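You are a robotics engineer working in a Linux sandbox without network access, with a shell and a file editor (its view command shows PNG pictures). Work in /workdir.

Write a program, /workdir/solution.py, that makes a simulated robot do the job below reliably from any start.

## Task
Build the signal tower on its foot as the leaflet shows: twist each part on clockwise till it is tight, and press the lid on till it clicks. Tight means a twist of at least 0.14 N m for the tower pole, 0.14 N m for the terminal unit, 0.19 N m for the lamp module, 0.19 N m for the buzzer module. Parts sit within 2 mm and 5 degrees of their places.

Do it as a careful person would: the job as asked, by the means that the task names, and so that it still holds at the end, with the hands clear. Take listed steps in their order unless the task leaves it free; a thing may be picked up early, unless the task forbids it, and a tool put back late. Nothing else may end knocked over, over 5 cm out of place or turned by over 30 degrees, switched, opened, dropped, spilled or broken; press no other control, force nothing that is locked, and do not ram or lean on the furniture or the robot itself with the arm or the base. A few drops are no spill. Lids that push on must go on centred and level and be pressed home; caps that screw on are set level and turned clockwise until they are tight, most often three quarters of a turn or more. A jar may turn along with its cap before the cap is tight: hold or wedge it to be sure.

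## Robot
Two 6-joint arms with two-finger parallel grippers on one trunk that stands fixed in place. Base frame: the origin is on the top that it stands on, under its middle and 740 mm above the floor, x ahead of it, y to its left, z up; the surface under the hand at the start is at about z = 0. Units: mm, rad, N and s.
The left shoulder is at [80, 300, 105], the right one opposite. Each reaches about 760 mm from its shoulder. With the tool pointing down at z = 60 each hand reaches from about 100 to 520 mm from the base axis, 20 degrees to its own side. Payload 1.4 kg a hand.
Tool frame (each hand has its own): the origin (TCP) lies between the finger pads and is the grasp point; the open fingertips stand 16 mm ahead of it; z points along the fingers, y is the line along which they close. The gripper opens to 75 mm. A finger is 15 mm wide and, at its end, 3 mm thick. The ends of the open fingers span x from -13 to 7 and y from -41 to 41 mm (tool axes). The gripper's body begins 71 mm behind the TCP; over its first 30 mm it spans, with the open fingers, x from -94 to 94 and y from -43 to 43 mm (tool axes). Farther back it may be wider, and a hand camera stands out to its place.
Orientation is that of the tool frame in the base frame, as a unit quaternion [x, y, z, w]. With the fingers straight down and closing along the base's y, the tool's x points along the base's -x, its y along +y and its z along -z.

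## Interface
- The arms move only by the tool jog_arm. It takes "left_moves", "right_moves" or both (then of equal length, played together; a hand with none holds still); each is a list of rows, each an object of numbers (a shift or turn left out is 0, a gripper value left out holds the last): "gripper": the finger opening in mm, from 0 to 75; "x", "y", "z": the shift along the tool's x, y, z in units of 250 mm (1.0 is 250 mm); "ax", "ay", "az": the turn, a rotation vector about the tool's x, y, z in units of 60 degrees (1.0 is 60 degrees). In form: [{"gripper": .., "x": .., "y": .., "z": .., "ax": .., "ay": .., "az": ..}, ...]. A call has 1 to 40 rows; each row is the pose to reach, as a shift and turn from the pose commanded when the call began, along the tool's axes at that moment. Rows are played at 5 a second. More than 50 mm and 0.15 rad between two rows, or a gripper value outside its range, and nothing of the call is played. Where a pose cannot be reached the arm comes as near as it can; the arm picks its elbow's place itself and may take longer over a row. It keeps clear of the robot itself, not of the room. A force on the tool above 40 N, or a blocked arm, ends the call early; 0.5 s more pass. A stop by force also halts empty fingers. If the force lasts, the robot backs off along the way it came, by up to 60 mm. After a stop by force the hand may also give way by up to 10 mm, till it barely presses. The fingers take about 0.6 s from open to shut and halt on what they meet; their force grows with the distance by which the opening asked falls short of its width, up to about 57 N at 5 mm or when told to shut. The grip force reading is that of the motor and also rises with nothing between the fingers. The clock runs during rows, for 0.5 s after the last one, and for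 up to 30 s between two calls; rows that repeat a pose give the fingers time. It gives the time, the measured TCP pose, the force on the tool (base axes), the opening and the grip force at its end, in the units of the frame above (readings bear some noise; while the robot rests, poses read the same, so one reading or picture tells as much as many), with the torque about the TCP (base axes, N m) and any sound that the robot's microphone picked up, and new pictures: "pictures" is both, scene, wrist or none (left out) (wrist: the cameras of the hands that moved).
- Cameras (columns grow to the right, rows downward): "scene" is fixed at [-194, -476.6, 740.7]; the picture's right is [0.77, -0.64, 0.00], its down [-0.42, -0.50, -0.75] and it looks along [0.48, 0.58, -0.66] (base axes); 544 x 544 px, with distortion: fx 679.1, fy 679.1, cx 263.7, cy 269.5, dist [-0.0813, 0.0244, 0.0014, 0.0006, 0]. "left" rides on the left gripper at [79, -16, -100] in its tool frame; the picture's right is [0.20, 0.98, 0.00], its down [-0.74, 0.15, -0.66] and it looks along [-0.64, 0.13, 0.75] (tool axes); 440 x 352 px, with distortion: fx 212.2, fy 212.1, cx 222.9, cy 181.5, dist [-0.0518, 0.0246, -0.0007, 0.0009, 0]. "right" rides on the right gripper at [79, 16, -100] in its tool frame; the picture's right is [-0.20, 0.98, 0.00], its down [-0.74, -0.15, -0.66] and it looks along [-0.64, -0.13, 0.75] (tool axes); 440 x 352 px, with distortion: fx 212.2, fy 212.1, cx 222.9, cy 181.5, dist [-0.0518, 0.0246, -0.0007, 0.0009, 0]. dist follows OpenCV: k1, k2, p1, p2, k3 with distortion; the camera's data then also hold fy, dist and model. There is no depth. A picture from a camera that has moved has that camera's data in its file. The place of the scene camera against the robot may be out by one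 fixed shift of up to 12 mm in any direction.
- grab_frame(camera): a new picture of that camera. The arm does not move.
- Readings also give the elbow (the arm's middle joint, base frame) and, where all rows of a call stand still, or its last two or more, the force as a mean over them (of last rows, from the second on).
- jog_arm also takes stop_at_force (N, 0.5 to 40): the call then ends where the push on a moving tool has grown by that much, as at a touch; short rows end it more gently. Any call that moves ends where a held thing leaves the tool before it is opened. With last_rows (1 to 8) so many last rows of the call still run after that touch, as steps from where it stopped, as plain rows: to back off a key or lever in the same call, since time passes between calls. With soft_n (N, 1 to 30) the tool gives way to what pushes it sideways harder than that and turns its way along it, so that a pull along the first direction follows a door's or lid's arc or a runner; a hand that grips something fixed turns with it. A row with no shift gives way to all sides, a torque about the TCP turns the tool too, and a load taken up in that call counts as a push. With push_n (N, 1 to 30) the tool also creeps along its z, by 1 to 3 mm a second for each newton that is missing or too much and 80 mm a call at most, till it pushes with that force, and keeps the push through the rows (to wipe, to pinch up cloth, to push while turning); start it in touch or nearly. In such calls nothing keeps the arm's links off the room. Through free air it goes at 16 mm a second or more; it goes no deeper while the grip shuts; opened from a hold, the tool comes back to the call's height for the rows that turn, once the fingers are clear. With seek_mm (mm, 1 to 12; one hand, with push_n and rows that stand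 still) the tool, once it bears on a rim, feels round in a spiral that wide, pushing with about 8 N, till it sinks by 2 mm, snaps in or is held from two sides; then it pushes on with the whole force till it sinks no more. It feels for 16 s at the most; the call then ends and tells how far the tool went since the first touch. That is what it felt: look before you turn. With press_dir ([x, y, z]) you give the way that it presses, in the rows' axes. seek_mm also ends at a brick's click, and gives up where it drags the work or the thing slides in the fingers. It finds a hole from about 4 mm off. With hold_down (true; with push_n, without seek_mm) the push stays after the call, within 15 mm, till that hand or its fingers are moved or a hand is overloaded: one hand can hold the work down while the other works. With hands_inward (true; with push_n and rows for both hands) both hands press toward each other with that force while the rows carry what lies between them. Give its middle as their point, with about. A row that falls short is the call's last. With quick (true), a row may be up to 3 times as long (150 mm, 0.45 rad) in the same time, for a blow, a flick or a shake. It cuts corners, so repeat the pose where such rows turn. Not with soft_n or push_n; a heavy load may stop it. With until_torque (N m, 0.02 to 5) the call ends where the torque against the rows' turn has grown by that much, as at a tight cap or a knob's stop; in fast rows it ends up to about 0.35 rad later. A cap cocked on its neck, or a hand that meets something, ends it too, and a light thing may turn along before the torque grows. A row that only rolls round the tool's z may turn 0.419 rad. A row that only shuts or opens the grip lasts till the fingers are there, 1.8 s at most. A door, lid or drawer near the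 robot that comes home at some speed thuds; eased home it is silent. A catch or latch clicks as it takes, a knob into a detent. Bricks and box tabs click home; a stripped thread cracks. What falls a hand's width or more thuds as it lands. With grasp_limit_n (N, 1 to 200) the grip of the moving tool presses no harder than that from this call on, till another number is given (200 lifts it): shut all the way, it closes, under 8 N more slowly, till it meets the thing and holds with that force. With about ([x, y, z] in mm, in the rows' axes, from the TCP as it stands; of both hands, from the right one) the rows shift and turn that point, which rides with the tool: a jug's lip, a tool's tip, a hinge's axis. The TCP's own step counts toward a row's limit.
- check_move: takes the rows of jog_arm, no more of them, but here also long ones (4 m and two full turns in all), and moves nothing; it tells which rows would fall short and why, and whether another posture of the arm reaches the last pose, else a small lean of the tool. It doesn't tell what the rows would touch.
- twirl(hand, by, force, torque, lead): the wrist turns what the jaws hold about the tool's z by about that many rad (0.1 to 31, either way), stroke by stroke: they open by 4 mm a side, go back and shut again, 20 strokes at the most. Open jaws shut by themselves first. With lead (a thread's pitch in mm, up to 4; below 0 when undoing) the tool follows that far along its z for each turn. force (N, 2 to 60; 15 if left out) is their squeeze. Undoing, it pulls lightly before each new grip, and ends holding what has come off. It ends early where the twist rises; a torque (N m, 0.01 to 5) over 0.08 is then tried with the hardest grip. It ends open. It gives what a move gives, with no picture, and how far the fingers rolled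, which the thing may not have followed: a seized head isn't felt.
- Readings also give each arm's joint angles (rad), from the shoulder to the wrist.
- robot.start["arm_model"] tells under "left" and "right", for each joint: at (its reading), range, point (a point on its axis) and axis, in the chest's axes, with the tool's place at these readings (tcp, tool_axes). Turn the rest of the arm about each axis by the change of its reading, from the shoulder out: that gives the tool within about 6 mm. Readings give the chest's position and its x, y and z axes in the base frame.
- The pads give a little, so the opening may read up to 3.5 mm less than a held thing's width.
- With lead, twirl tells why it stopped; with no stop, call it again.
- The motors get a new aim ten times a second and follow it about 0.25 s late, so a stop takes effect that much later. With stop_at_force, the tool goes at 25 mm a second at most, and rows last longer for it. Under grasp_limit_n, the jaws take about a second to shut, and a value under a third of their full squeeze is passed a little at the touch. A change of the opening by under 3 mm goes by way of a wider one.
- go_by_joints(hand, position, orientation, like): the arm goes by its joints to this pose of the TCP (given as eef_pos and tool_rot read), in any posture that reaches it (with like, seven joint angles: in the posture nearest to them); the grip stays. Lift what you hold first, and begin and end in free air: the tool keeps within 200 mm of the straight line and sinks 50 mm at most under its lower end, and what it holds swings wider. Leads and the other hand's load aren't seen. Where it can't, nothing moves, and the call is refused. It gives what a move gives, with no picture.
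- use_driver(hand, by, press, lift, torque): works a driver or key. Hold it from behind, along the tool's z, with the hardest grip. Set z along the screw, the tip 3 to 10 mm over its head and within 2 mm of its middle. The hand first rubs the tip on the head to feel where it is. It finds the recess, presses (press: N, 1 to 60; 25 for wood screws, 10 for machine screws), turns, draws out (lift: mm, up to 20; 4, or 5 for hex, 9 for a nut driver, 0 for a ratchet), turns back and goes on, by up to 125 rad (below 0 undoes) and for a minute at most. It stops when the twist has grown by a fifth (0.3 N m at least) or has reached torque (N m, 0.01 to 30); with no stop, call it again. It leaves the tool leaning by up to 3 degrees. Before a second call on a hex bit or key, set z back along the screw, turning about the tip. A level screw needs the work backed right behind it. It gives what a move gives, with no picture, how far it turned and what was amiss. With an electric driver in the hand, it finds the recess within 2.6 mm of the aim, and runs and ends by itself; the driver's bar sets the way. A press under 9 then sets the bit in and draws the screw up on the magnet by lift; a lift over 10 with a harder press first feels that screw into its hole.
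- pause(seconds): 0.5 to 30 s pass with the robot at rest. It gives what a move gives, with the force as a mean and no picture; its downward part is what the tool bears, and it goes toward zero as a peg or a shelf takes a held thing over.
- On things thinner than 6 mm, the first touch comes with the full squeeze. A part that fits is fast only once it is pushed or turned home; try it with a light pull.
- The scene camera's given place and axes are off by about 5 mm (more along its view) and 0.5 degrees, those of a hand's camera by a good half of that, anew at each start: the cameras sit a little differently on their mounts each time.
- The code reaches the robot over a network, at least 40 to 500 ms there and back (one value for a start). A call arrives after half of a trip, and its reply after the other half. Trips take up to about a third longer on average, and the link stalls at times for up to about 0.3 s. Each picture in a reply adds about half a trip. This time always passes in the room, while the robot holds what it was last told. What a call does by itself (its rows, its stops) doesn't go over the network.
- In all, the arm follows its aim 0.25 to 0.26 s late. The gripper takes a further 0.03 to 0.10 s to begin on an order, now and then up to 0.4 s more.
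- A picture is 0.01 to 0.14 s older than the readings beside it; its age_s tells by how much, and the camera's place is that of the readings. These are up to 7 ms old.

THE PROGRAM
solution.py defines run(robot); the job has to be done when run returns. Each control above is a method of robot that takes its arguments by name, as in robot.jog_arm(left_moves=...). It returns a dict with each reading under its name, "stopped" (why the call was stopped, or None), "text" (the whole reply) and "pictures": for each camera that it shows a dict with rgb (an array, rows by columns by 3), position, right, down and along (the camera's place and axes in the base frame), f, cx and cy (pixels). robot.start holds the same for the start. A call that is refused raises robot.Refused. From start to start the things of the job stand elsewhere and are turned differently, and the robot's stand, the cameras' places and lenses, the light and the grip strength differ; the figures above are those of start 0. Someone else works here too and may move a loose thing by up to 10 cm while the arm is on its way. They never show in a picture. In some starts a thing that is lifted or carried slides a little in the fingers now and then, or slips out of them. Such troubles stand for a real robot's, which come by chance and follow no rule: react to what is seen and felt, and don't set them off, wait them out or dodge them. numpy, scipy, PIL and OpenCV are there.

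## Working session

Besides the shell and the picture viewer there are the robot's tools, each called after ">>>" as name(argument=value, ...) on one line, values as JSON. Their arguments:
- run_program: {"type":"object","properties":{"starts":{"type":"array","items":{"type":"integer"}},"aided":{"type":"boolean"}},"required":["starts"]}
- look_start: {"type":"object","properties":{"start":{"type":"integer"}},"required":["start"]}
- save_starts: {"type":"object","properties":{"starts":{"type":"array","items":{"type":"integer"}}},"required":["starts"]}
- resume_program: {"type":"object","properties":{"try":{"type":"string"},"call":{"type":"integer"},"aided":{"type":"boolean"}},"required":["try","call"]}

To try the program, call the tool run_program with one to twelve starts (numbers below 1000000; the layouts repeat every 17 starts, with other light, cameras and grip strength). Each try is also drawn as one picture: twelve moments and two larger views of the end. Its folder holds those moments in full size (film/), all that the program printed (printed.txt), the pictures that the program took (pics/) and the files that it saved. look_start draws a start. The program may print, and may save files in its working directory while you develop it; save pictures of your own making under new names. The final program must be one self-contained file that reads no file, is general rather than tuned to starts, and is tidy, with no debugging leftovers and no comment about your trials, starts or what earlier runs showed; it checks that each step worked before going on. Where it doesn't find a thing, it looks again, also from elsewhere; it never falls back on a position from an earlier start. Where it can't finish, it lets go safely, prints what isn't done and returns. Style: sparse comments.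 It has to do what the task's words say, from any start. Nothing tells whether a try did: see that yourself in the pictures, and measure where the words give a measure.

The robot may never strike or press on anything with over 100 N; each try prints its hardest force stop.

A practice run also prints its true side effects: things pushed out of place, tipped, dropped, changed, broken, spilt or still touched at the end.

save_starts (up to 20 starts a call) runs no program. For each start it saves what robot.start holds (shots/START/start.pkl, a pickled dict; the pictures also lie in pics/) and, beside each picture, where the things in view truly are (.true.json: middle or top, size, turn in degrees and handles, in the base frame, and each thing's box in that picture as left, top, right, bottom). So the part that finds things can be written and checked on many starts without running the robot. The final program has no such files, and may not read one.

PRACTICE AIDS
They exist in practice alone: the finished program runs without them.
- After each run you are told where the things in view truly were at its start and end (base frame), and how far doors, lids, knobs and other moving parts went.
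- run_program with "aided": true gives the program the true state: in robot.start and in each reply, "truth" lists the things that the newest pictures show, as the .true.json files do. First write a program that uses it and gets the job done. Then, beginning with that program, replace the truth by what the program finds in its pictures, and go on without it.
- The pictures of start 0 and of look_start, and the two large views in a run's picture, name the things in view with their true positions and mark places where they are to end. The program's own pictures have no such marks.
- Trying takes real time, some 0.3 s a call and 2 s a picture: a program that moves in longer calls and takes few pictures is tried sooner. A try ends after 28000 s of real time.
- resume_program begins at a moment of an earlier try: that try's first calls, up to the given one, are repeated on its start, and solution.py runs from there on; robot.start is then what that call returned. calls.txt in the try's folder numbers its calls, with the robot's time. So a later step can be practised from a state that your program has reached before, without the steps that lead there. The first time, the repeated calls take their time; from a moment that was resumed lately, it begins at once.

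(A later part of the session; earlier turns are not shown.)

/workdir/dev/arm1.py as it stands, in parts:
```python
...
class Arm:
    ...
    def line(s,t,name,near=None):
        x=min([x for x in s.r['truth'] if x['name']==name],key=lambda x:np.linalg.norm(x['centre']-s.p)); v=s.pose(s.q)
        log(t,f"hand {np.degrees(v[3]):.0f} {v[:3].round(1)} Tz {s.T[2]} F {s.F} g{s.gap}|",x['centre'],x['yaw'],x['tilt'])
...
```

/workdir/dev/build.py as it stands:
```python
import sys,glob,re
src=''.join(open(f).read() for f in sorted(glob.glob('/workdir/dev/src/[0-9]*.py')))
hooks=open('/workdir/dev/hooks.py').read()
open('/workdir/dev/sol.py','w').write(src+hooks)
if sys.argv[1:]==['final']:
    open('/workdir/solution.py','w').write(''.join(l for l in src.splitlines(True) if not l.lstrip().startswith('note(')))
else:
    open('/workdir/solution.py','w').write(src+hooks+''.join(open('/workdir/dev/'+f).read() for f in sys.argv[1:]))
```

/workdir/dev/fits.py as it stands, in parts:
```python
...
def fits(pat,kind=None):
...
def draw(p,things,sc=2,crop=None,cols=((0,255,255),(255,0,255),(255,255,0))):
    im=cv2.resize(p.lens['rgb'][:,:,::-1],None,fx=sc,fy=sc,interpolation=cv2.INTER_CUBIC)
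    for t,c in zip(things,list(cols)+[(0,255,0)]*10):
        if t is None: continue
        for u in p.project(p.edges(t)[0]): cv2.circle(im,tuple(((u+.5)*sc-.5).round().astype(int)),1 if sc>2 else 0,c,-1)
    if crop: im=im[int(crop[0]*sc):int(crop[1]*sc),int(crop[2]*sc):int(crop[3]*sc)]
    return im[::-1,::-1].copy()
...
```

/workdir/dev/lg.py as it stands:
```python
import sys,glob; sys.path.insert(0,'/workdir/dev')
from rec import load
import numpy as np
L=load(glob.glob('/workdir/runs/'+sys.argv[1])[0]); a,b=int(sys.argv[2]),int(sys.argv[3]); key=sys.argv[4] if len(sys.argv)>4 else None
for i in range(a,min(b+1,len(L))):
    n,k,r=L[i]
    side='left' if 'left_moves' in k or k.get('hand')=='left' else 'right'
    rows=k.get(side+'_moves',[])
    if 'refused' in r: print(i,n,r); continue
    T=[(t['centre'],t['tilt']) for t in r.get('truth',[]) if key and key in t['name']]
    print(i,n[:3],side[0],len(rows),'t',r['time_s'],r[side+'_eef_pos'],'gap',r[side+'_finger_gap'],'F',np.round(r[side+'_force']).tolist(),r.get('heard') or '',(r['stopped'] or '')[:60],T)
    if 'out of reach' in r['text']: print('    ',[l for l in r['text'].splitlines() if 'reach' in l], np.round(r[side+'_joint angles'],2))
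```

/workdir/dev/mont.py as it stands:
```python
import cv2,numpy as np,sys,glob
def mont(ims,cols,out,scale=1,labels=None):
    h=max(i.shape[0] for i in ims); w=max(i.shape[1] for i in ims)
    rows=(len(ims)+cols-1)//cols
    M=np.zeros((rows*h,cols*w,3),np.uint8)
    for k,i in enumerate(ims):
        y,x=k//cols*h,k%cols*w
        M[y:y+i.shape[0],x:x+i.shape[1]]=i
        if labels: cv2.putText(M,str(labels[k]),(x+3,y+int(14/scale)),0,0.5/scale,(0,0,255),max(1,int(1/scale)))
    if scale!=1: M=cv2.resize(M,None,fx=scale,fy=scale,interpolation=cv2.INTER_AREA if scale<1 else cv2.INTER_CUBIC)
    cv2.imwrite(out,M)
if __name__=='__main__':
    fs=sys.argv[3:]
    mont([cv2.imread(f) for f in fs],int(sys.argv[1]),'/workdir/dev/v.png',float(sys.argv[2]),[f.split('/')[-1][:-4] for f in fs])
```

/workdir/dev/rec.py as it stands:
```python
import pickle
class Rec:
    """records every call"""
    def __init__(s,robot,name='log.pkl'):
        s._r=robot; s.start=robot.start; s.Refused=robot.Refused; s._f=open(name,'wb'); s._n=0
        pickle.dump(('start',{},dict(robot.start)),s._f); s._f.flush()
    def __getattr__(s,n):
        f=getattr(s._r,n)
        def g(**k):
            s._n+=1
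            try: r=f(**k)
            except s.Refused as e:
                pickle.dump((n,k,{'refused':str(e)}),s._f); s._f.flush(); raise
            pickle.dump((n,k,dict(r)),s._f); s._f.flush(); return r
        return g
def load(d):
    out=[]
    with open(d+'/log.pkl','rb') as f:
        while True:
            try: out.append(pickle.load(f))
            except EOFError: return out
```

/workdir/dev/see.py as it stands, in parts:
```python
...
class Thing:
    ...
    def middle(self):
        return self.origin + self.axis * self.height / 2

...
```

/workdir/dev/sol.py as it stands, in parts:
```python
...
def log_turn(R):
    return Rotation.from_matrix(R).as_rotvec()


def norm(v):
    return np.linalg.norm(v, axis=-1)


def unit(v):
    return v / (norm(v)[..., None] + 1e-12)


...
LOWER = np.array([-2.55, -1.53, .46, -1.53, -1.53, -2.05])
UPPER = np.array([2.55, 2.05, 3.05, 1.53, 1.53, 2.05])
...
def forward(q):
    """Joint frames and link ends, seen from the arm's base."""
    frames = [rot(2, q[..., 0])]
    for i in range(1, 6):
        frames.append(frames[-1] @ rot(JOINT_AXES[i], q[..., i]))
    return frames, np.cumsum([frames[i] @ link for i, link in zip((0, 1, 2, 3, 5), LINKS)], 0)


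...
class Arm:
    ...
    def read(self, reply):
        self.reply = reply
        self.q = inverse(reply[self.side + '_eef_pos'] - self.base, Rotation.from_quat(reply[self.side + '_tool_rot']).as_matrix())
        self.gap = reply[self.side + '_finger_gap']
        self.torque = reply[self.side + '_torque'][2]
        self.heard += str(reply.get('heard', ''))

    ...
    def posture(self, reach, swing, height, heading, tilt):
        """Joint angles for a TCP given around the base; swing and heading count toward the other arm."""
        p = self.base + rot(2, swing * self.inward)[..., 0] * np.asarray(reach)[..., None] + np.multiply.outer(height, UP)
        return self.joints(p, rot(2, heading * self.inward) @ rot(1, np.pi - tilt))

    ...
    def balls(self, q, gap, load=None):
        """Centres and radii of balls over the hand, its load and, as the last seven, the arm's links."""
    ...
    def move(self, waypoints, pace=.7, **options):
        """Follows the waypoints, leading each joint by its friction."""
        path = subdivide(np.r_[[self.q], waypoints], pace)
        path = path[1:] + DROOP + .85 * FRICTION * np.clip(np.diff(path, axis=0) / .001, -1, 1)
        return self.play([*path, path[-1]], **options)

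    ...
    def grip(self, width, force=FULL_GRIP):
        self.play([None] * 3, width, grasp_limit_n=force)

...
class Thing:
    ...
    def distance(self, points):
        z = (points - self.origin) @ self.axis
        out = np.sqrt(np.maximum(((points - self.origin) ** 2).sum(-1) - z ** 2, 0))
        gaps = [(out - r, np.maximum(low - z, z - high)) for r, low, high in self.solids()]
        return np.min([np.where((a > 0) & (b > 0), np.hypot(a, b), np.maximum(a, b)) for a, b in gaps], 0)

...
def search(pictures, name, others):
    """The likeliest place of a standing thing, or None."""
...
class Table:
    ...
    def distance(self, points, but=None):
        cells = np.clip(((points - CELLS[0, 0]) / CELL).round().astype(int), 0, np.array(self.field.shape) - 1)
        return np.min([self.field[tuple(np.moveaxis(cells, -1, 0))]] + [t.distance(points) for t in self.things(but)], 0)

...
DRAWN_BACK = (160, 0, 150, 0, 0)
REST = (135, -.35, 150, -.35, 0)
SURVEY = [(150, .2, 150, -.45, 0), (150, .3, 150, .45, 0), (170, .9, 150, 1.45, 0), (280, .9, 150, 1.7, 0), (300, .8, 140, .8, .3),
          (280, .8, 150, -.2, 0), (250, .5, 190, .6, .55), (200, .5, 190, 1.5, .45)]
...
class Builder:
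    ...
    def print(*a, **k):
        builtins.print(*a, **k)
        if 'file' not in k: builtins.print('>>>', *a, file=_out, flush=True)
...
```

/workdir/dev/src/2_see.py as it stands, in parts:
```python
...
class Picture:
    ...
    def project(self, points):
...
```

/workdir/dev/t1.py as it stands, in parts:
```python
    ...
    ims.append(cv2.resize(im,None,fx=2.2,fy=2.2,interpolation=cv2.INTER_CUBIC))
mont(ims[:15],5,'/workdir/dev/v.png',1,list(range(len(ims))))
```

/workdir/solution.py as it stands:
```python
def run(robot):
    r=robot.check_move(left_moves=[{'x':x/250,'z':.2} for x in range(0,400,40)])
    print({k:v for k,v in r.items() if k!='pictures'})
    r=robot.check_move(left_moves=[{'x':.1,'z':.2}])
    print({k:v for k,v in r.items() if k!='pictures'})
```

```bash
cd /workdir && cat > dev/e_chk.py <<'E'

def run(robot):
    b=Builder(robot); A=b.arms; rng=np.random.default_rng(1); out=[]
    for a in A: a.move([a.posture(*DRAWN_BACK),a.posture(*REST)],1)
    for a in A:
        a.move([a.posture(*DRAWN_BACK),a.posture(250,.7,200,.7,.5)],1); a.grip(72)
        n=0
        while n<260:
            goal=a.posture(*rng.uniform([90,-1.2,15,-2.5,-.6],[560,2.0,260,3.,1.2]))
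            if (goal<LOWER+.05).any() or (goal>UPPER-.05).any(): continue
            c,r=a.balls(goal,72)
            if (c[:,2]-r).min()<0: continue
            if min(t.distance(c[:-2]).__sub__(r[:-2]).min() for t in b.table.fixed)>15: continue
            path=np.linspace(a.aim,goal,41)
            frames,ends=forward(path); R,p=frames[5],ends[4]
            steps=np.c_[(p[1:]-p[0])@R[0]/250,log_turn(R[0].T@R[1:])/np.radians(60)]
            rows=[dict(zip(('x','y','z','ax','ay','az'),s)) for s in steps.tolist()]
            try: t=robot.check_move(**{a.side+'_moves':rows})['text']
            except robot.Refused as e: t='refused '+str(e)
            out.append((a.side,path,t,[x.q for x in A])); n+=1
        a.move([a.posture(*DRAWN_BACK),a.posture(*REST)],1)
    pickle.dump((dict(robot.start),out),open('chk.pkl','wb'))
    for o in out[:3]: print(o[2][:400])
E
sed -i 's/^REST = .*/REST = (150, -.4, 150, -.4, .15)/' dev/src/4_job.py; python3 dev/build.py e_chk.py; python3 - <<'E'
import sys; sys.path.insert(0,'/workdir/dev')
from sol import *; from rec import load
class F: pass
f=F(); f.start=load('/workdir/runs/030_start10')[0][2]; a=Arm(f,'left')
for P in [REST,(135,-.35,150,-.35,0),DRAWN_BACK]+SURVEY:
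    q=a.posture(*P); c,r=a.balls(q,75); print(P,q,'xmax',(c[:,0]+r).max().round(),'ymax',(c[:,1]+r).max().round(),'zmin',(c[:,2]-r).min().round())
E
```

```text
(150, -0.4, 150, -0.4, 0.15) [ 0.4  -0.43  2.04  1.38  0.    0.  ] xmax 319.0 ymax 447.0 zmin 133.0
(135, -0.35, 150, -0.35, 0) [ 0.35 -0.35  2.01  1.48  0.    0.  ] xmax 334.0 ymax 435.0 zmin 132.0
(160, 0, 150, 0, 0) [ 0.   -0.26  1.94  1.45 -0.    0.  ] xmax 373.0 ymax 367.0 zmin 132.0
(150, 0.2, 150, -0.45, 0) [-0.06 -0.32  1.99  1.47 -0.   -0.51] xmax 356.0 ymax 366.0 zmin 132.0
(150, 0.3, 150, 0.45, 0) [-0.33 -0.3   1.97  1.46  0.    0.12] xmax 349.0 ymax 364.0 zmin 132.0
(170, 0.9, 150, 1.45, 0) [-1.01 -0.24  1.93  1.44  0.    0.44] xmax 249.0 ymax 382.0 zmin 132.0
(280, 0.9, 150, 1.7, 0) [-1.    0.15  1.55  1.43  0.    0.7 ] xmax 306.0 ymax 301.0 zmin 132.0
(300, 0.8, 140, 0.8, 0.3) [-0.8  -0.01  1.75  1.08 -0.    0.  ] xmax 366.0 ymax 333.0 zmin 123.0
(280, 0.8, 150, -0.2, 0) [-0.68  0.13  1.58  1.42 -0.   -0.88] xmax 392.0 ymax 314.0 zmin 132.0
(250, 0.5, 190, 0.6, 0.55) [-0.48 -0.39  1.92  1.06  0.07  0.11] xmax 359.0 ymax 383.0 zmin 175.0
(200, 0.5, 190, 1.5, 0.45) [-0.35 -0.35  1.84  1.45  0.41  1.11] xmax 337.0 ymax 369.0 zmin 174.0
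```

>>> run_program(starts=[10], aided=true)

```text
start 10: the program ran to its end; ended at 125 s after 530 calls; force stops 0; side effects: none; picture: runs/032_start10/film.png
truly, at the start (base frame, mm): tower pole middle [394.0, 7.0, 30.0], turned 96.0 degrees; terminal unit middle [50.0, 99.0, 21.0], turned 82.0 degrees; lamp module middle [249.0, -44.0, 21.0], turned 174.0 degrees; lamp module middle [166.0, -3.0, 21.0], turned 13.0 degrees; lamp module middle [220.0, -145.0, 21.0], turned 150.0 degrees; buzzer module middle [270.0, 153.0, 21.0], turned 157.0 degrees; tower lid middle [255.0, -282.0, 8.0], turned -173.0 degrees; small maze ring middle [406.0, -361.0, 9.0], turned -30.0 degrees; brass nut middle [395.0, -500.0, 8.0], turned -90.0 degrees; clear cover middle [245.0, -480.0, 22.0], turned -70.0 degrees; cover rest middle [245.0, -480.0, 6.0], turned -90.0 degrees; ring binder middle [480.0, 570.0, 159.0], turned -90.0 degrees; leaflet middle [525.0, 19.0, 133.0], turned -91.0 degrees
truly, at the end (base frame, mm): tower pole middle [394.0, 7.0, 30.0], turned 96.0 degrees; terminal unit middle [50.0, 99.0, 21.0], turned 82.0 degrees; lamp module middle [166.0, -3.0, 21.0], turned 13.0 degrees; buzzer module middle [270.0, 153.0, 21.0], turned 157.0 degrees; tower lid middle [255.0, -282.0, 8.0], turned -173.0 degrees; clear cover middle [245.0, -480.0, 22.0], turned -70.0 degrees; cover rest middle [245.0, -480.0, 6.0], turned -90.0 degrees; small maze ring middle [406.0, -361.0, 9.0], turned -30.0 degrees; brass nut middle [395.0, -500.0, 8.0], turned -90.0 degrees; ring binder middle [480.0, 570.0, 159.0], turned -90.0 degrees
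left hand would fall short: row 30, 31, 32, 33, 34, 35, 36, 37, 38, 39, 40 (row 30: the arm would meet the robot's body; short by 6.0 mm and 0.035 rad; no clear posture reaches the last pose from here)
left hand would fall short: row 35, 36, 37, 38, 39, 40 (row 35: the arm would meet the robot's body; short by 4.0 mm and 0.017 rad; no clear posture reaches the last pose from here; it does with the tool turned by [0.471, 0.227, -0.017] rad about the base axes)
left hand would fall short: row 33, 34, 35, 36, 37, 38, 39, 40 (row 33: the arm would meet the robot's body; short by 4.0 mm and 0.0 rad; no clear posture reaches the last pose from here)
```

```bash
cd /workdir && cat > dev/t4.py <<'E'
import sys,glob,re,pickle,collections; sys.path.insert(0,'/workdir/dev')
from sol import *
from scipy.optimize import minimize
class Fake:
    class Refused(Exception): pass
st,out=pickle.load(open('/workdir/runs/032_start10/chk.pkl','rb')); f=Fake(); f.start=st; A={s:Arm(f,s) for s in ('left','right')}
cnt=collections.Counter(); B=[]; G=[]
for side,path,t,qs in out:
    m=re.search(r'\(row (\d+): ([^;]*);',t)
    cnt[m.group(2)[:40] if m else t[:30]]+=1
    if m and 'body' in m.group(2): k=int(m.group(1)); B.append((side,path[k])); G+=[(side,q) for q in path[max(1,k-6):k-1]]
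    elif not m and 'every' in t: G+=[(side,q) for q in path[30:]]
print(cnt)
def balls(S):
    C=np.array([A[s].balls(q,72)[0]*[1,1 if s=='left' else -1,1] for s,q in S]); return C
rad=A['left'].balls(B[0][1],72)[1]; CB,CG=balls(B),balls(G)
import matplotlib; matplotlib.use('Agg'); import matplotlib.pyplot as plt
fig,ax=plt.subplots(2,3,figsize=(15,9))
for k,(c,name) in enumerate((([60,300],'own'),([0,0],'mid'),([60,-300],'other'))):
    def pts(C,lim):
        P=C[:,:-2] if name=='own' else C; r=rad[:P.shape[1]]
        d=norm(P[...,:2]-c)-r; return P,d,r
    P,d,r=pts(CG,0); ok=d<150
    ax[0,k].plot(d[ok],P[ok][:,2],'g.',ms=1); ax[0,k].set_title(name)
    lo=ok&(P[...,2]<130); u=unit(P[...,:2]-c)*d[...,None]; ax[1,k].plot(u[lo][:,1],u[lo][:,0],'g.',ms=1); ax[1,k].set_aspect(1)
    P,d,r=pts(CB,0); dd=d+(np.maximum(P[...,2]-150,0) if name!='mid' else 0); j=dd.argmin(1); i=np.arange(len(j)); ok=d[i,j]<150
    ax[0,k].plot(d[i,j][ok],P[i,j][ok][:,2],'r.',ms=4); u=unit(P[i,j,:2]-c)*d[i,j][:,None]; ax[1,k].plot(u[ok][:,1],u[ok][:,0],'r.',ms=4)
plt.tight_layout(); plt.savefig('/workdir/dev/v.png',dpi=80)
E
rm -f dev/v.png; python3 dev/t4.py
```

```text
Counter({"the arm would meet the robot's body": 294, 'every row is in reach': 197, 'the arm would meet the other arm': 29})Traceback (most recent call last):
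  File "/workdir/dev/t4.py", line 17, in <module>
    import matplotlib; matplotlib.use('Agg'); import matplotlib.pyplot as plt
    ^^^^^^^^^^^^^^^^^
ModuleNotFoundError: No module named 'matplotlib'
```

View /workdir/dev/v.png

```text
The path /workdir/dev/v.png does not exist. Please provide a valid path.
```

```bash
cd /workdir && python3 - <<'E'
s=open('dev/t4.py').read()
s=s[:s.index('import matplotlib')]+'''
im=np.full((820,1500,3),255,np.uint8)
def dots(X,Y,col,r):
    for x,y in zip(X,Y): cv2.circle(im,(int(x),int(y)),r,col,-1)
for k,(c,name) in enumerate((([60,300],'own'),([0,0],'mid'),([60,-300],'other'))):
    x0=500*k
    for g in range(0,151,25): cv2.line(im,(x0+20+3*g,0),(x0+20+3*g,400),(220,220,220)); cv2.putText(im,str(g),(x0+10+3*g,412),0,.4,0)
    for g in range(0,401,50): cv2.line(im,(x0,400-g),(x0+480,400-g),(220,220,220)); cv2.putText(im,str(g),(x0,400-g),0,.4,0)
    for g in (50,100): cv2.circle(im,(x0+250,620),int(1.3*g),(200,200,200))
    def pts(C):
        P=C[:,:-2] if name=='own' else C; r=rad[:P.shape[1]]
        return P,norm(P[...,:2]-c)-r
    P,d=pts(CG); ok=(d<150)&(P[...,2]<400)&(d>-5); dots(x0+20+3*d[ok],400-P[ok][:,2],(0,170,0),0)
    lo=ok&(P[...,2]<130); u=unit(P[...,:2]-c)*d[...,None]; dots(x0+250-1.3*u[lo][:,1],620-1.3*u[lo][:,0],(0,170,0),0)
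    P,d=pts(CB); dd=d+(np.maximum(P[...,2]-150,0) if name!='mid' else 0); j=dd.argmin(1); i=np.arange(len(j)); ok=dd[i,j]<130
    dots(x0+20+3*d[i,j][ok],400-P[i,j][ok][:,2],(0,0,255),2); u=unit(P[i,j,:2]-c)*d[i,j][:,None]; dots(x0+250-1.3*u[ok][:,1],620-1.3*u[ok][:,0],(0,0,255),2)
cv2.imwrite('/workdir/dev/v.png',im)
'''
open('dev/t4.py','w').write(s)
E
rm -f dev/v.png; python3 dev/t4.py
```

```text
Counter({"the arm would meet the robot's body": 294, 'every row is in reach': 197, 'the arm would meet the other arm': 29})
```

View /workdir/dev/v.png

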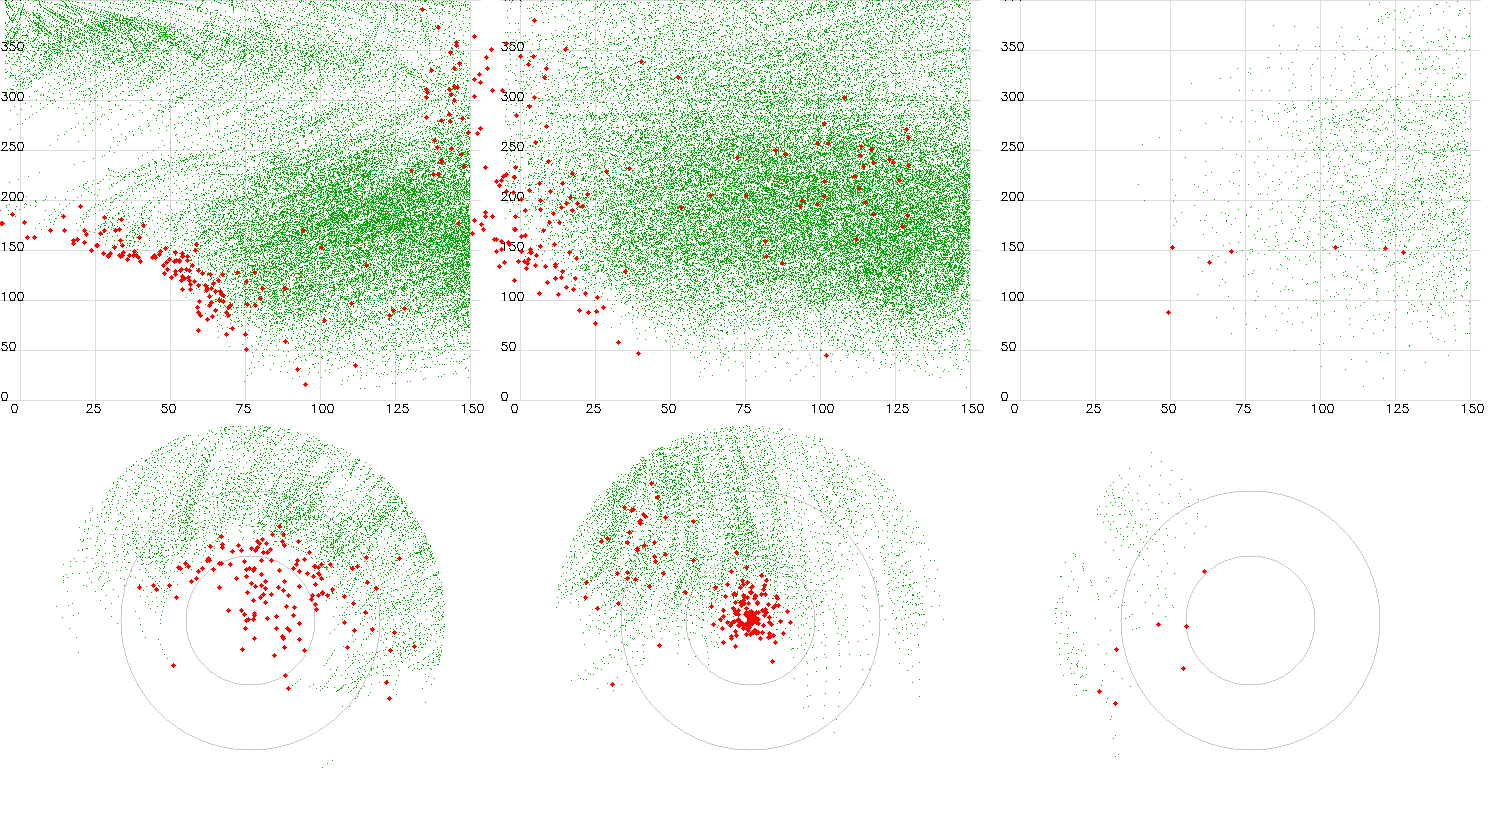

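```bash
cd /workdir && python3 - <<'E'
s=open('dev/t4.py').read()
s=s[:s.index("im=np.full")]+'''
from rec import load
R=[];RG=[]
for d in sorted(glob.glob('/workdir/runs/030*')+glob.glob('/workdir/runs/028*')):
    for n,k,r in load(d):
        if n!='jog_arm' or 'text' not in r: continue
        side='left' if 'left_moves' in k else 'right'; A[side].read(r)
        (R if "robot's body" in r['text'] else RG).append((side,A[side].q))
CR,CRG=balls(R),balls(RG)
pickle.dump((CB,CG,CR,CRG,rad,B,R),open('/tmp/col.pkl','wb'))
'''
open('dev/t4.py','w').write(s)
E
python3 dev/t4.py; cat > dev/t5.py <<'E'
import pickle,numpy as np
np.set_printoptions(precision=2,suppress=True)
CB,CG,CR,CRG,rad,B,R=pickle.load(open('/tmp/col.pkl','rb'))
n=lambda v:np.linalg.norm(v,axis=-1)
def cyl(C,c,r,h):
    a,b=n(C[...,:2]-c)-r,C[...,2]-h
    return np.where((a>0)&(b>0),np.hypot(a,b),np.maximum(a,b))-rad
def parts(C):
    own=cyl(C,[60,300],65,150); own[:,-2:]=999
    return own,cyl(C,[60,-300],65,150),np.minimum(cyl(C,[0,0],45,90),cyl(C,[-15,0],28,600))
for name,C,Q in (('real',CR[::2],R[::2]),('samp',CB,B)):
    P=parts(C); m=np.array([p.min(1) for p in P]).T
    for i in np.argsort(-m.min(1))[:22]:
        k=m[i].argmin(); j=P[k][i].argmin()
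        print(name,m[i].round(),'ball',j,C[i,j].round(),'lowest',(C[i,:,2]-rad).min().round(),Q[i][1])
for C in (CG,CRG):
    P=parts(C); print([np.percentile(p.min(1),[0,.1,1,3,10]).round() for p in P])
E
python3 dev/t5.py
```

```text
Counter({"the arm would meet the robot's body": 294, 'every row is in reach': 197, 'the arm would meet the other arm': 29})
real [ 26. 350. 135.] ball 22 [ 51. 192.  76.] lowest 30.0 [ 1.06 -0.75  2.67  0.76  0.52  0.74]
real [ 25. 350. 136.] ball 22 [ 52. 192.  76.] lowest 31.0 [ 1.06 -0.75  2.67  0.76  0.52  0.74]
real [215.  23.  42.] ball 7 [  84. -206.   73.] lowest 57.0 [-1.44  0.31  1.88  0.03  0.04  0.  ]
real [215.  23.  41.] ball 7 [  84. -206.   72.] lowest 56.0 [-1.44  0.31  1.88  0.03  0.04  0.  ]
real [225.  21.  87.] ball 0 [ 106. -217.   70.] lowest 51.0 [ 1.31  0.44  1.7   0.12 -0.39 -0.3 ]
real [ 20. 327. 125.] ball 22 [ 77. 199.  74.] lowest 50.0 [-1.02 -0.83  2.73  0.43 -0.25 -0.29]
real [ 17. 300. 108.] ball 22 [ 89. 204.  73.] lowest 47.0 [-1.04 -0.73  2.7   0.36 -0.12 -0.11]
real [ 17. 272.  84.] ball 22 [ 84. 203.  74.] lowest 25.0 [-1.1  -0.56  2.65  0.39 -0.01 -0.05]
real [ 15. 274.  85.] ball 22 [ 84. 205.  74.] lowest 22.0 [-1.09 -0.56  2.65  0.39 -0.01 -0.05]
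real [ 14. 285.  92.] ball 22 [ 88. 207.  73.] lowest 39.0 [-1.06 -0.68  2.69  0.36 -0.01 -0.03]
real [ 14. 286.  92.] ball 22 [ 88. 207.  72.] lowest 39.0 [-1.06 -0.69  2.7   0.35  0.   -0.04]
real [  8. 282.  79.] ball 22 [ 70. 209.  75.] lowest 37.0 [-1.15 -0.72  2.7   0.42 -0.06 -0.11]
real [  5. 284.  78.] ball 22 [ 82. 214.  73.] lowest 41.0 [-1.1  -0.75  2.71  0.39  0.06  0.01]
samp [ 36. 326.  85.] ball 9 [117. 194.  80.] lowest 39.0 [ 0.83 -0.11  2.34  1.19 -0.35  0.62]
samp [ 30. 243.  57.] ball 7 [ 92. 201.  16.] lowest 7.0 [ 1.19  0.12  2.31  1.16 -0.18  0.28]
samp [ 28. 310.  93.] ball 7 [105. 209.  31.] lowest 22.0 [ 0.96 -0.17  2.39  1.13 -0.17  0.46]
samp [ 24. 298.  61.] ball 3 [ 67. 195. 111.] lowest 38.0 [ 1.36 -0.55  2.47  1.07 -0.22 -1.13]
samp [ 23. 507. 221.] ball 0 [ 87. 393.  59.] lowest 50.0 [ 1.55 -0.14  2.3   1.29  0.22 -0.49]
samp [ 23. 306.  78.] ball 10 [107. 206. 112.] lowest 38.0 [ 1.25 -0.53  2.46  1.09  0.03  0.76]
samp [ 21. 423. 206.] ball 22 [ 69. 295. 189.] lowest 90.0 [-0.4  -0.68  2.33  1.22  0.03  0.13]
samp [ 26. 261.  19.] ball 23 [ 54.  56. 231.] lowest 56.0 [ 1.59 -0.33  2.31  1.25  0.03 -0.16]
samp [ 17. 449. 227.] ball 22 [ 60. 284. 185.] lowest 103.0 [-0.27 -0.8   2.33  1.19  0.01  0.02]
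samp [ 16. 313.  59.] ball 10 [ 50. 203. 112.] lowest 41.0 [ 2.1  -0.64  2.52  1.09  0.5   1.23]
samp [ 15. 271.  47.] ball 10 [ 75. 204. 101.] lowest 33.0 [-1.5  -0.38  2.45  1.14 -0.24  0.64]
samp [ 15. 460. 185.] ball 22 [ 28. 293. 183.] lowest 128.0 [-0.35 -1.06  2.31  1.29 -0.16 -0.23]
samp [ 15. 360. 124.] ball 22 [ 59. 305. 183.] lowest 122.0 [ 1.   -0.93  2.32  1.19 -0.12 -0.2 ]
samp [ 15. 334. 110.] ball 22 [106. 298. 183.] lowest 62.0 [ 0.99 -0.51  2.36  1.21 -0.03 -0.43]
samp [ 13. 416. 116.] ball 3 [ 92. 390.  94.] lowest 22.0 [ 0.89 -0.67  2.59  1.01 -0.23 -0.85]
samp [ 13. 314.  41.] ball 3 [ 34. 209. 127.] lowest 53.0 [-2.02 -0.51  2.4   1.25 -0.39 -1.49]
samp [ 12. 456. 155.] ball 22 [109. 316. 180.] lowest 48.0 [ 1.17 -0.4   2.38  1.2   0.01 -0.16]
samp [ 11. 427. 126.] ball 10 [ 88. 388.  96.] lowest 23.0 [-1.08 -0.54  2.53  1.07  0.01  0.69]
samp [ 10. 358. 105.] ball 3 [112. 224. 119.] lowest 47.0 [-0.81 -0.48  2.43  1.19  0.09 -1.04]
samp [ 10. 264.  48.] ball 22 [ 83. 210.  65.] lowest 30.0 [-1.22 -0.65  2.71  0.33  0.08  0.09]
samp [  9. 398. 179.] ball 22 [ 61. 319. 177.] lowest 123.0 [ 0.51 -0.99  2.33  1.22 -0.25 -0.38]
samp [  9. 367.  83.] ball 22 [ 51. 307. 177.] lowest 132.0 [ 0.87 -0.99  2.33  1.18  0.34  0.37]
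[array([-25., -18., -13.,  -7.,   2.]), array([ -6.,   1.,  36.,  64., 118.]), array([-62., -59., -45., -33., -13.])]
[array([ 4., 10., 18., 27., 69.]), array([ 19.,  21.,  53., 103., 180.]), array([ 20.,  21.,  40.,  59., 122.])]
```

```bash
cd /workdir && grep -E "plan|route|>>>" runs/030_start8/notes.txt | cut -c1-120 | head -14; python3 dev/lg.py 030_start8 124 131 xx | cut -c1-170; echo; grep -hE "route" runs/030*/notes.txt | awk '{print $3}' | sort | uniq -c; grep -B4 "fell short" runs/030_start1/notes.txt | grep -E "plan|route" | head -3; rm -f dev/v.png; python3 - <<'E'
import cv2,glob,sys
sys.path.insert(0,'/workdir/dev')
from mont import mont
F=sorted(glob.glob('/workdir/runs/030_start8/film/*'))
mont([cv2.imread(f) for f in (F[0],F[-1])],2,'/workdir/dev/v.png',1,['a','b'])
E
```

```text
[38] plan pole 2.2 right [0.   0.   1.16] [ 2.2   2.94 -1.14] None
[38] route 0.06 11.2 [11.2 14.8]
[39] route 0.06 12.2 [12.2 26.2]
[51] route 0.06 13.7 [62.1 13.7]
[119] plan terminal unit 3.1 left [ 0.28  0.07 -0.54] [ 3.02  0.41 -2.53] None
[119] route 0.06 2.4 [9.  2.4]
[120] route 0.06 14.3 [14.3 27. ]
[131] route 0.06 2.1 [28.2  2.1]
>>> terminal unit: stopped in row 26 (left hand): the arm was blocked (forearm on something outside); the commanded pose
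>>> terminal unit: stopped in row 4 (left hand): the arm was blocked (forearm on something outside); the commanded pose 
[136] route 0.06 -324.7 [-324.7   35. ]
>>> terminal unit: stopped in row 4 (left hand): the arm was blocked (forearm on something outside); the commanded pose 
>>> terminal unit: stopped in row 4 (left hand): the arm was blocked (forearm on something outside); the commanded pose 
>>> terminal unit: stopped in row 3 (left hand): the arm was blocked (forearm on something outside); the commanded pose 
124 jog l 1 t 270.7 [323.9, 214.9, 36.3] gap 72.0 F [-0.0, 1.0, 1.0]   []
125 jog l 2 t 271.8 [323.3, 216.3, 29.6] gap 72.0 F [-0.0, -0.0, 2.0]   []
126 jog l 2 t 272.8 [325.5, 215.9, 29.0] gap 72.0 F [-3.0, 1.0, -2.0]   []
127 jog l 2 t 273.8 [325.8, 217.5, 28.7] gap 72.0 F [-3.0, -1.0, -1.0]   []
128 jog l 3 t 276.6 [324.4, 219.1, 28.2] gap 49.2 F [-4.0, 1.0, 0.0]   []
129 jog l 3 t 277.8 [324.5, 219.1, 28.3] gap 48.9 F [-3.0, -1.0, 0.0]   []
130 jog l 1 t 278.6 [324.6, 219.1, 28.4] gap 48.9 F [-3.0, 0.0, -0.0]   []
131 jog l 4 t 280.1 [320.6, 219.7, 80.1] gap 48.9 F [-0.0, -0.0, -3.0]   []

      7 0
    216 0.06
      3 0.45
[298] route 0.06 6.2 [29.4  6.2]
[388] route 0.06 6.3 [30.9  6.3]
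[389] route 0.06 21.7 [59.3 21.7]
```

View /workdir/dev/v.png

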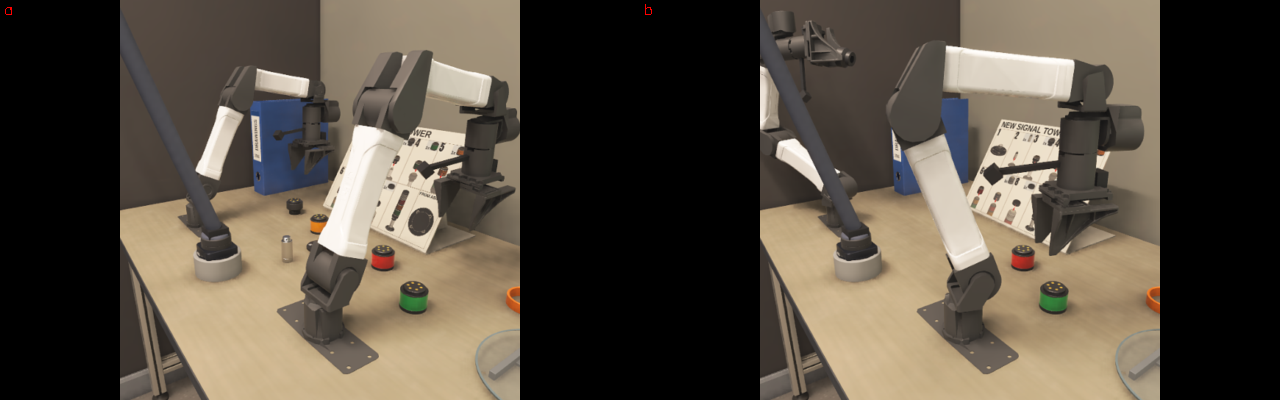

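```bash
cd /workdir && grep -E "search pole|locate|plan|>>>" runs/030_start7/notes.txt | head -22 | cut -c1-130; echo; grep -E "search|locate|plan|>>>" runs/030_start9/notes.txt | sed -n '12,24p' | cut -c1-130; echo; grep -E "search|locate|plan|>>>" runs/030_start15/notes.txt | grep -A5 "plan buzzer" | head -8| cut -c1-130; for r in 13 15; do echo; grep -E "offset|>>>|follow" runs/030_start$r/notes.txt | awk '/follow terminal/{f=1} f' | awk '/follow/{if(n++>2)next} {print}' | head -9 | cut -c1-130; done;  echo; grep -E "offset|>>>|follow|locate" runs/030_start16/notes.txt | awk '/locate buzzer/{f=1} f' | head -14 | cut -c1-130
```

```text
[38] search pole [(0.32, [424.0, -120.0]), (0.18, [212.0, -539.0]), (0.13, [200.0, -555.0])]
[38] plan pole 3.3 left [ 0.56  0.03 -0.64] [ 3.27  1.04 -1.66] None
[40] locate pole 0.21 False
>>> pole: it is not where it was
[47] search pole [(0.29, [422.0, -120.0]), (0.11, [589.0, -420.0]), (0.11, [399.0, -32.0])]
[47] plan pole 4.2 left [ 0.56  0.03 -0.64] [ 3.27  1.04 -1.66] None
[50] locate pole 0.23 False
>>> pole: it is not where it was
[57] search pole [(0.27, [422.0, -118.0]), (0.13, [575.0, -408.0]), (0.13, [576.0, -436.0])]
[57] plan pole 4.5 left [ 0.56  0.04 -0.64] [ 3.27  1.04 -1.66] None
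[60] locate pole 0.22 False
>>> pole: it is not where it was
[67] search pole [(0.26, [422.0, -117.0]), (0.14, [271.0, -285.0]), (0.11, [408.0, 7.0])]
[67] plan pole 3.8 left [ 0.56  0.04 -0.64] [ 3.27  1.04 -1.66] None
[70] locate pole 0.2 False
>>> pole: it is not where it was
[77] search pole [(0.31, [423.0, -117.0]), (0.15, [121.0, 89.0]), (0.13, [421.0, 10.0])]
[77] plan pole 5.1 right [ 0.56  0.15 -0.14] [ 4.18  1.89 -0.21] None
[79] locate pole 0.3 [-2.4 -0.3 -0.1]
[81] locate pole 0.52 [-1.9  0.8 -2.1]
[192] plan terminal unit 2.7 left [ 0.28  0.12 -0.54] [ 2.56  1.1  -2.38] None
[195] locate terminal unit 0.53 [-0.7 -1.2  0.9]

[216] plan green lamp 7.1 left [0.28 6.16 0.36] [ 0.96  0.34 -1.58] None
[218] locate green lamp 0.0 False
>>> green lamp: it is not where it was
[224] search green lamp [(0.46, [376.0, 129.0]), (0.01, [222.0, -634.0]), (0.0, [254.0, -595.0])]
[224] plan green lamp 8.5 left [0.14 5.21 0.66] [ 2.43 -0.02 -1.16] None
[226] locate green lamp 0.71 [0.5 1.1 0.2]
[228] locate green lamp 0.68 [ 0.2  0.3 -0.2]
[260] plan amber lamp 1.4 right [0.84 0.26 1.06] [1.11 2.04 0.  ] None
>>> amber lamp: the arm fell short
>>> amber lamp: the arm fell short
>>> amber lamp: the arm fell short
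>>> amber lamp: the arm fell short
>>> amber lamp: the arm fell short

[369] plan buzzer 1.5 right [0.84 0.25 1.26] [1.22 1.82 0.02] None
[371] locate buzzer 0.4 [4.6 6.9 0.2]
>>> buzzer: it has been moved
[373] plan buzzer 2.1 right [0.7  0.39 1.26] [1.24 1.64 0.2 ] None
[375] locate buzzer 0.47 [-3.6 -6.1  0.1]
[377] locate buzzer 0.61 [-1.   0.9  0.2]
[415] plan lid 1.0 left [ 0.84  0.69 -0.24] [ 0.31 -0.86 -0.86] None
[418] locate lid 0.6 [ 0.6 -1.2  0.9]

[117] follow terminal unit [0.68 0.61] [1.  1.5 0.7] [-0.8  0.5  0.9] [-0.2 -0.3 -0. ] 48.8
[120] follow terminal unit [0.7  0.62] [-0.1 -0.  -0.3] [ 0.2 -0.5  0.2] [-0.5  0.5 -0. ] 48.8
[120] follow terminal unit [0.69 0.58] [-2.7  2.4 -0.4] [ 0.4 -0.3  0.4] [-0.2 -0.  -0. ] 48.8
[120] offset [ 2.  -1.7 46.6] [-1.1  0.2] | true [300.0, 21.0, 130.0] yaw -99.0 tilt 1
[123] offset [-0.4 -0.1 25.3] [-0.4 -0. ] | true [298.0, 22.0, 110.0] yaw -99.0 tilt 0
[131] offset [-0.9  0.4 15.2] [-0.   0.3] | true [298.0, 23.0, 100.0] yaw -99.0 tilt 1
[133] offset [-2.1 -0.6  9.9] [0.3 0.2] | true [296.0, 22.0, 94.0] yaw -99.0 tilt 1
[141] offset [-0.2  0.1 13.1] [-0.   0.1] | true [298.0, 23.0, 97.0] yaw -99.0 tilt 1
[143] offset [-0.8 -0.4  9.9] [ 0.2 -0. ] | true [298.0, 22.0, 94.0] yaw -99.0 tilt 1

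[114] follow terminal unit [0.55 0.49] [ 0.8 -0.1 -0.8] [ 0.  -0.1  0.3] [ 1.1  0.2 -0. ] 48.8
[117] follow terminal unit [0.69 0.63] [-0.4 -0.3  0. ] [-0.1 -0.  -0. ] [ 0.2  0.1 -0. ] 48.8
[117] follow terminal unit [0.7  0.63] [ 1.1  0.5 -1. ] [-0.1 -0.3 -0.2] [ 0.  0. -0.] 48.8
[117] offset [-2.2 -1.3 40.7] [ 0.5 -0.3] | true [301.0, 20.0, 125.0] yaw -77.0 tilt 2
[120] offset [-0.7 -2.  23.6] [0.1 0.2] | true [302.0, 19.0, 108.0] yaw -76.0 tilt 1
[123] offset [-0.9 -0.9 15.8] [0.1 0.2] | true [302.0, 20.0, 100.0] yaw -76.0 tilt 1
[127] offset [ 0.5 -0.6 16.3] [0.3 0.1] | true [303.0, 21.0, 101.0] yaw -76.0 tilt 1
[129] offset [-0.2  0.6 10.1] [-0.1  0.4] | true [302.0, 22.0, 94.0] yaw -76.0 tilt 1
[136] offset [ 0.1 -0.1 15. ] [ 0.1 -0. ] | true [303.0, 21.0, 99.0] yaw -76.0 tilt 2

[319] locate buzzer 0.36 [6.9 2.  0.5]
[321] locate buzzer 0.54 [ 4.5  1.8 -1.2]
[327] follow buzzer [0.59 0.49] [2.5 0.4 2.9] [-0.  -0.5  1.5] [-0.2  0.  -0. ] 47.5
[330] follow buzzer [0.59 0.56] [-9.4 -2.1 -0.6] [0. 0. 0.] [-0.2  0.1 -0. ] 47.5
[330] follow buzzer [0.59 0.57] [-9.4 -2.1 -0.6] [ 0.1  0.1 -0. ] [-0.1  0.  -0. ] 47.5
[330] offset [ 1.1  1.  41.7] [-0.2  0.1] | true [291.0, 119.0, 270.0] yaw -12.0 tilt 0
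[332] follow buzzer [0.61 0.56] [-9.5 -2.1 -0.7] [0.1 0.  0.1] [-0.1  0.1  0. ] 47.5
[332] follow buzzer [0.61 0.55] [-10.3  -2.3  -1.4] [ 0.1  0.  -0.1] [-0.  0.  0.] 47.5
[332] offset [ 0.4  1.9 19.6] [ 0.4 -0.7] | true [290.0, 119.0, 248.0] yaw -12.0 tilt 1
[335] follow buzzer [0.6  0.55] [-11.9  -2.6  -1.3] [-0. -0. -0.] [-0.  -0.1  0. ] 47.5
[335] offset [-0.3 -0.  10.5] [-0.   0.2] | true [289.0, 118.0, 239.0] yaw -12.0 tilt 1
[337] follow buzzer [0.61 0.58] [-10.5  -2.4  -1. ] [0.1 0.  0. ] [-0.  -0.1  0. ] 47.5
[337] offset [-0.1  0.8  7.3] [-0.9  0.5] | true [289.0, 119.0, 236.0] yaw -12.0 tilt 0
[343] follow buzzer [0.59 0.55] [-10.9  -2.4  -1.2] [-0.1  0.   0. ] [-0.1 -0.   0. ] 47.5
```

```bash
cd /workdir && cat > dev/t6.py <<'E'
import sys; sys.path.insert(0,'/workdir/dev')
from fits import *
ims=[];lab=[]
for run,n in (('030_start7',40),('030_start7',79),('030_start9',218),('030_start15',371),('030_start16',319),('030_start16',321),('030_start16',335),('030_start13',131)):
    F=[f for f in fits(run) if f['n']==n]; f=F[-1]; p=f['p']
    t=f['after'] if f['kind']=='follow' else f['known'][f['name']]
    u=p.project(t.middle[None])[0]; u=np.clip(u,[70,70],[370,282])
    ims.append(draw(p,[t,None,f['known']['foot']],3,(u[1]-70,u[1]+70,u[0]-70,u[0]+70))); lab.append(f'{run[9:]} {n}')
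    print(run,n,norm(t.middle-p.eye).round(),t.origin,f['truth'])
mont(ims,4,'/workdir/dev/v.png',1,lab)
E
rm -f dev/v.png; python3 dev/t6.py; python3 - <<'E'
import sys; sys.path.insert(0,'/workdir/dev')
from rec import load
import glob,numpy as np
for d in sorted(glob.glob('/workdir/runs/030*')+glob.glob('/workdir/runs/028*')):
    L=load(d); prev=None
    for i,(n,k,r) in enumerate(L):
        if 'truth' not in r: continue
        T=[(t['name'],np.array(t['centre'])) for t in r['truth']]
        H=[np.array(r[s+'_eef_pos']) for s in ('left','right')]
        if prev:
            for nm,c in T:
                P=[pc for pn,pc in prev if pn==nm]
                if P and len(P)==sum(x==nm for x,_ in T) and min(np.linalg.norm(c-pc) for pc in P)>4 and c[2]<35 and min(np.linalg.norm(c-h) for h in H)>30: print(d[-7:],i,nm,min(P,key=lambda pc:np.linalg.norm(c-pc)),c,[h.round() for h in H])
        prev=T
E
```

```text
030_start7 40 164.0 [ 423.57 -118.48    0.  ] | true [420.0, -118.0, 30.0] yaw 174.0 tilt 0
030_start7 79 162.0 [ 423. -117.    0.] | true [420.0, -118.0, 30.0] yaw 174.0 tilt 0
030_start9 218 164.0 [376.92 130.3    0.  ] | true [361.0, 134.0, 21.0] yaw 136.0 tilt 0
030_start15 371 150.0 [156.14 -10.55   0.  ] | true [156.0, -10.0, 21.0] yaw -73.0 tilt 0
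030_start16 319 147.0 [386.5   16.76   0.  ] | true [382.0, 13.0, 21.0] yaw -17.0 tilt 0
030_start16 321 135.0 [393.37  18.8    0.48] | true [382.0, 13.0, 21.0] yaw -17.0 tilt 0
030_start16 335 132.0 [303.16 121.88 220.41] | true [289.0, 118.0, 239.0] yaw -12.0 tilt 1
030_start13 131 132.0 [284.14  21.24  79.45] | true [298.0, 23.0, 100.0] yaw -99.0 tilt 1
_start2 363 buzzer module [277. 115. 239.] [231. 108.  21.] [array([276., 116., 235.]), array([ 189., -349.,  149.])]
_start4 145 terminal unit [191. 201.  21.] [177. 280.  21.] [array([187., 205.,  83.]), array([ 182., -345.,  150.])]
start13 183 terminal unit [161. -55.  71.] [160. -55.  23.] [array([212., 348., 151.]), array([146., -40.,  45.])]
start13 186 terminal unit [162. -50.  24.] [164. -46.  21.] [array([212., 348., 151.]), array([149., -32.,  44.])]
_start9 181 lamp module [292.  39.  21.] [260. -22.  21.] [array([307., 135.,  91.]), array([ 183., -347.,  151.])]
```

View /workdir/dev/v.png

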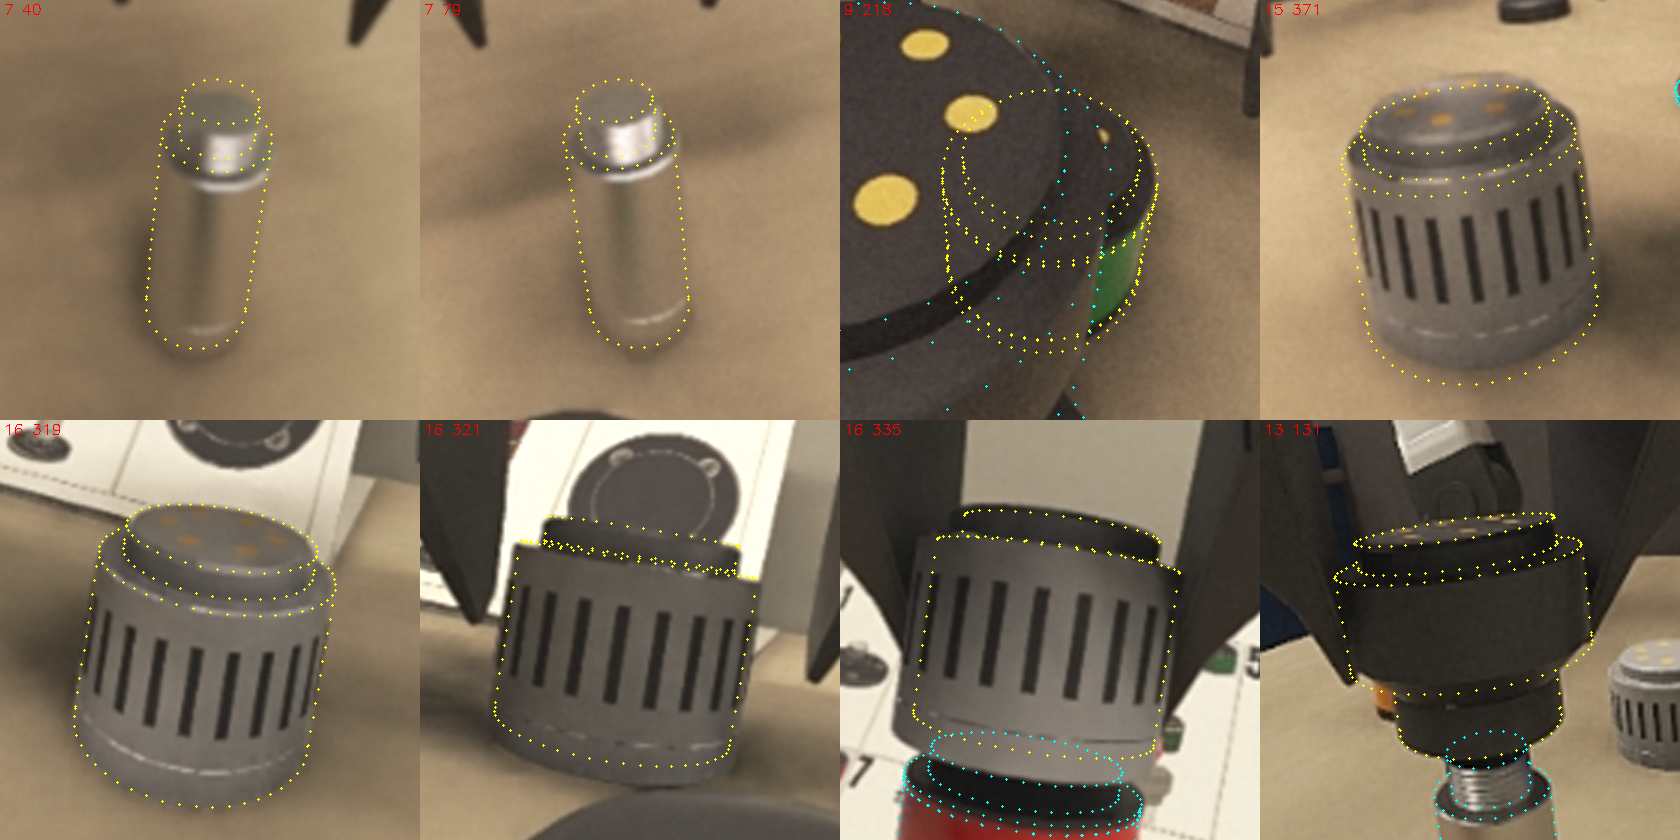

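```bash
cd /workdir && cat > solution.py <<'E'
import numpy as np
from scipy.spatial.transform import Rotation
def run(robot):
    r=robot.start
    side=min(('left','right'),key=lambda s:r[s+'_finger_gap'])
    def show(r):
        T=[(t['centre'],t['tilt']) for t in r['truth'] if np.linalg.norm(np.subtract(t['centre'],r[side+'_eef_pos']))<25]
        print(r['time_s'], r[side+'_eef_pos'], r[side+'_force'], r[side+'_finger_gap'], r['stopped'], r.get('heard'), T)
    show(r)
    R=Rotation.from_quat(r[side+'_tool_rot']).as_matrix()
    r=robot.jog_arm(**{side+'_moves':[{}]*5},push_n=8,seek_mm=10,press_dir=(-R[2]).tolist())
    show(r); print([l for l in r['text'].splitlines() if not l.startswith(('left_','right_','chest','time','truth'))])
    show(robot.jog_arm(**{side+'_moves':[{}]*3}))
E
```

```text
(no output)
```

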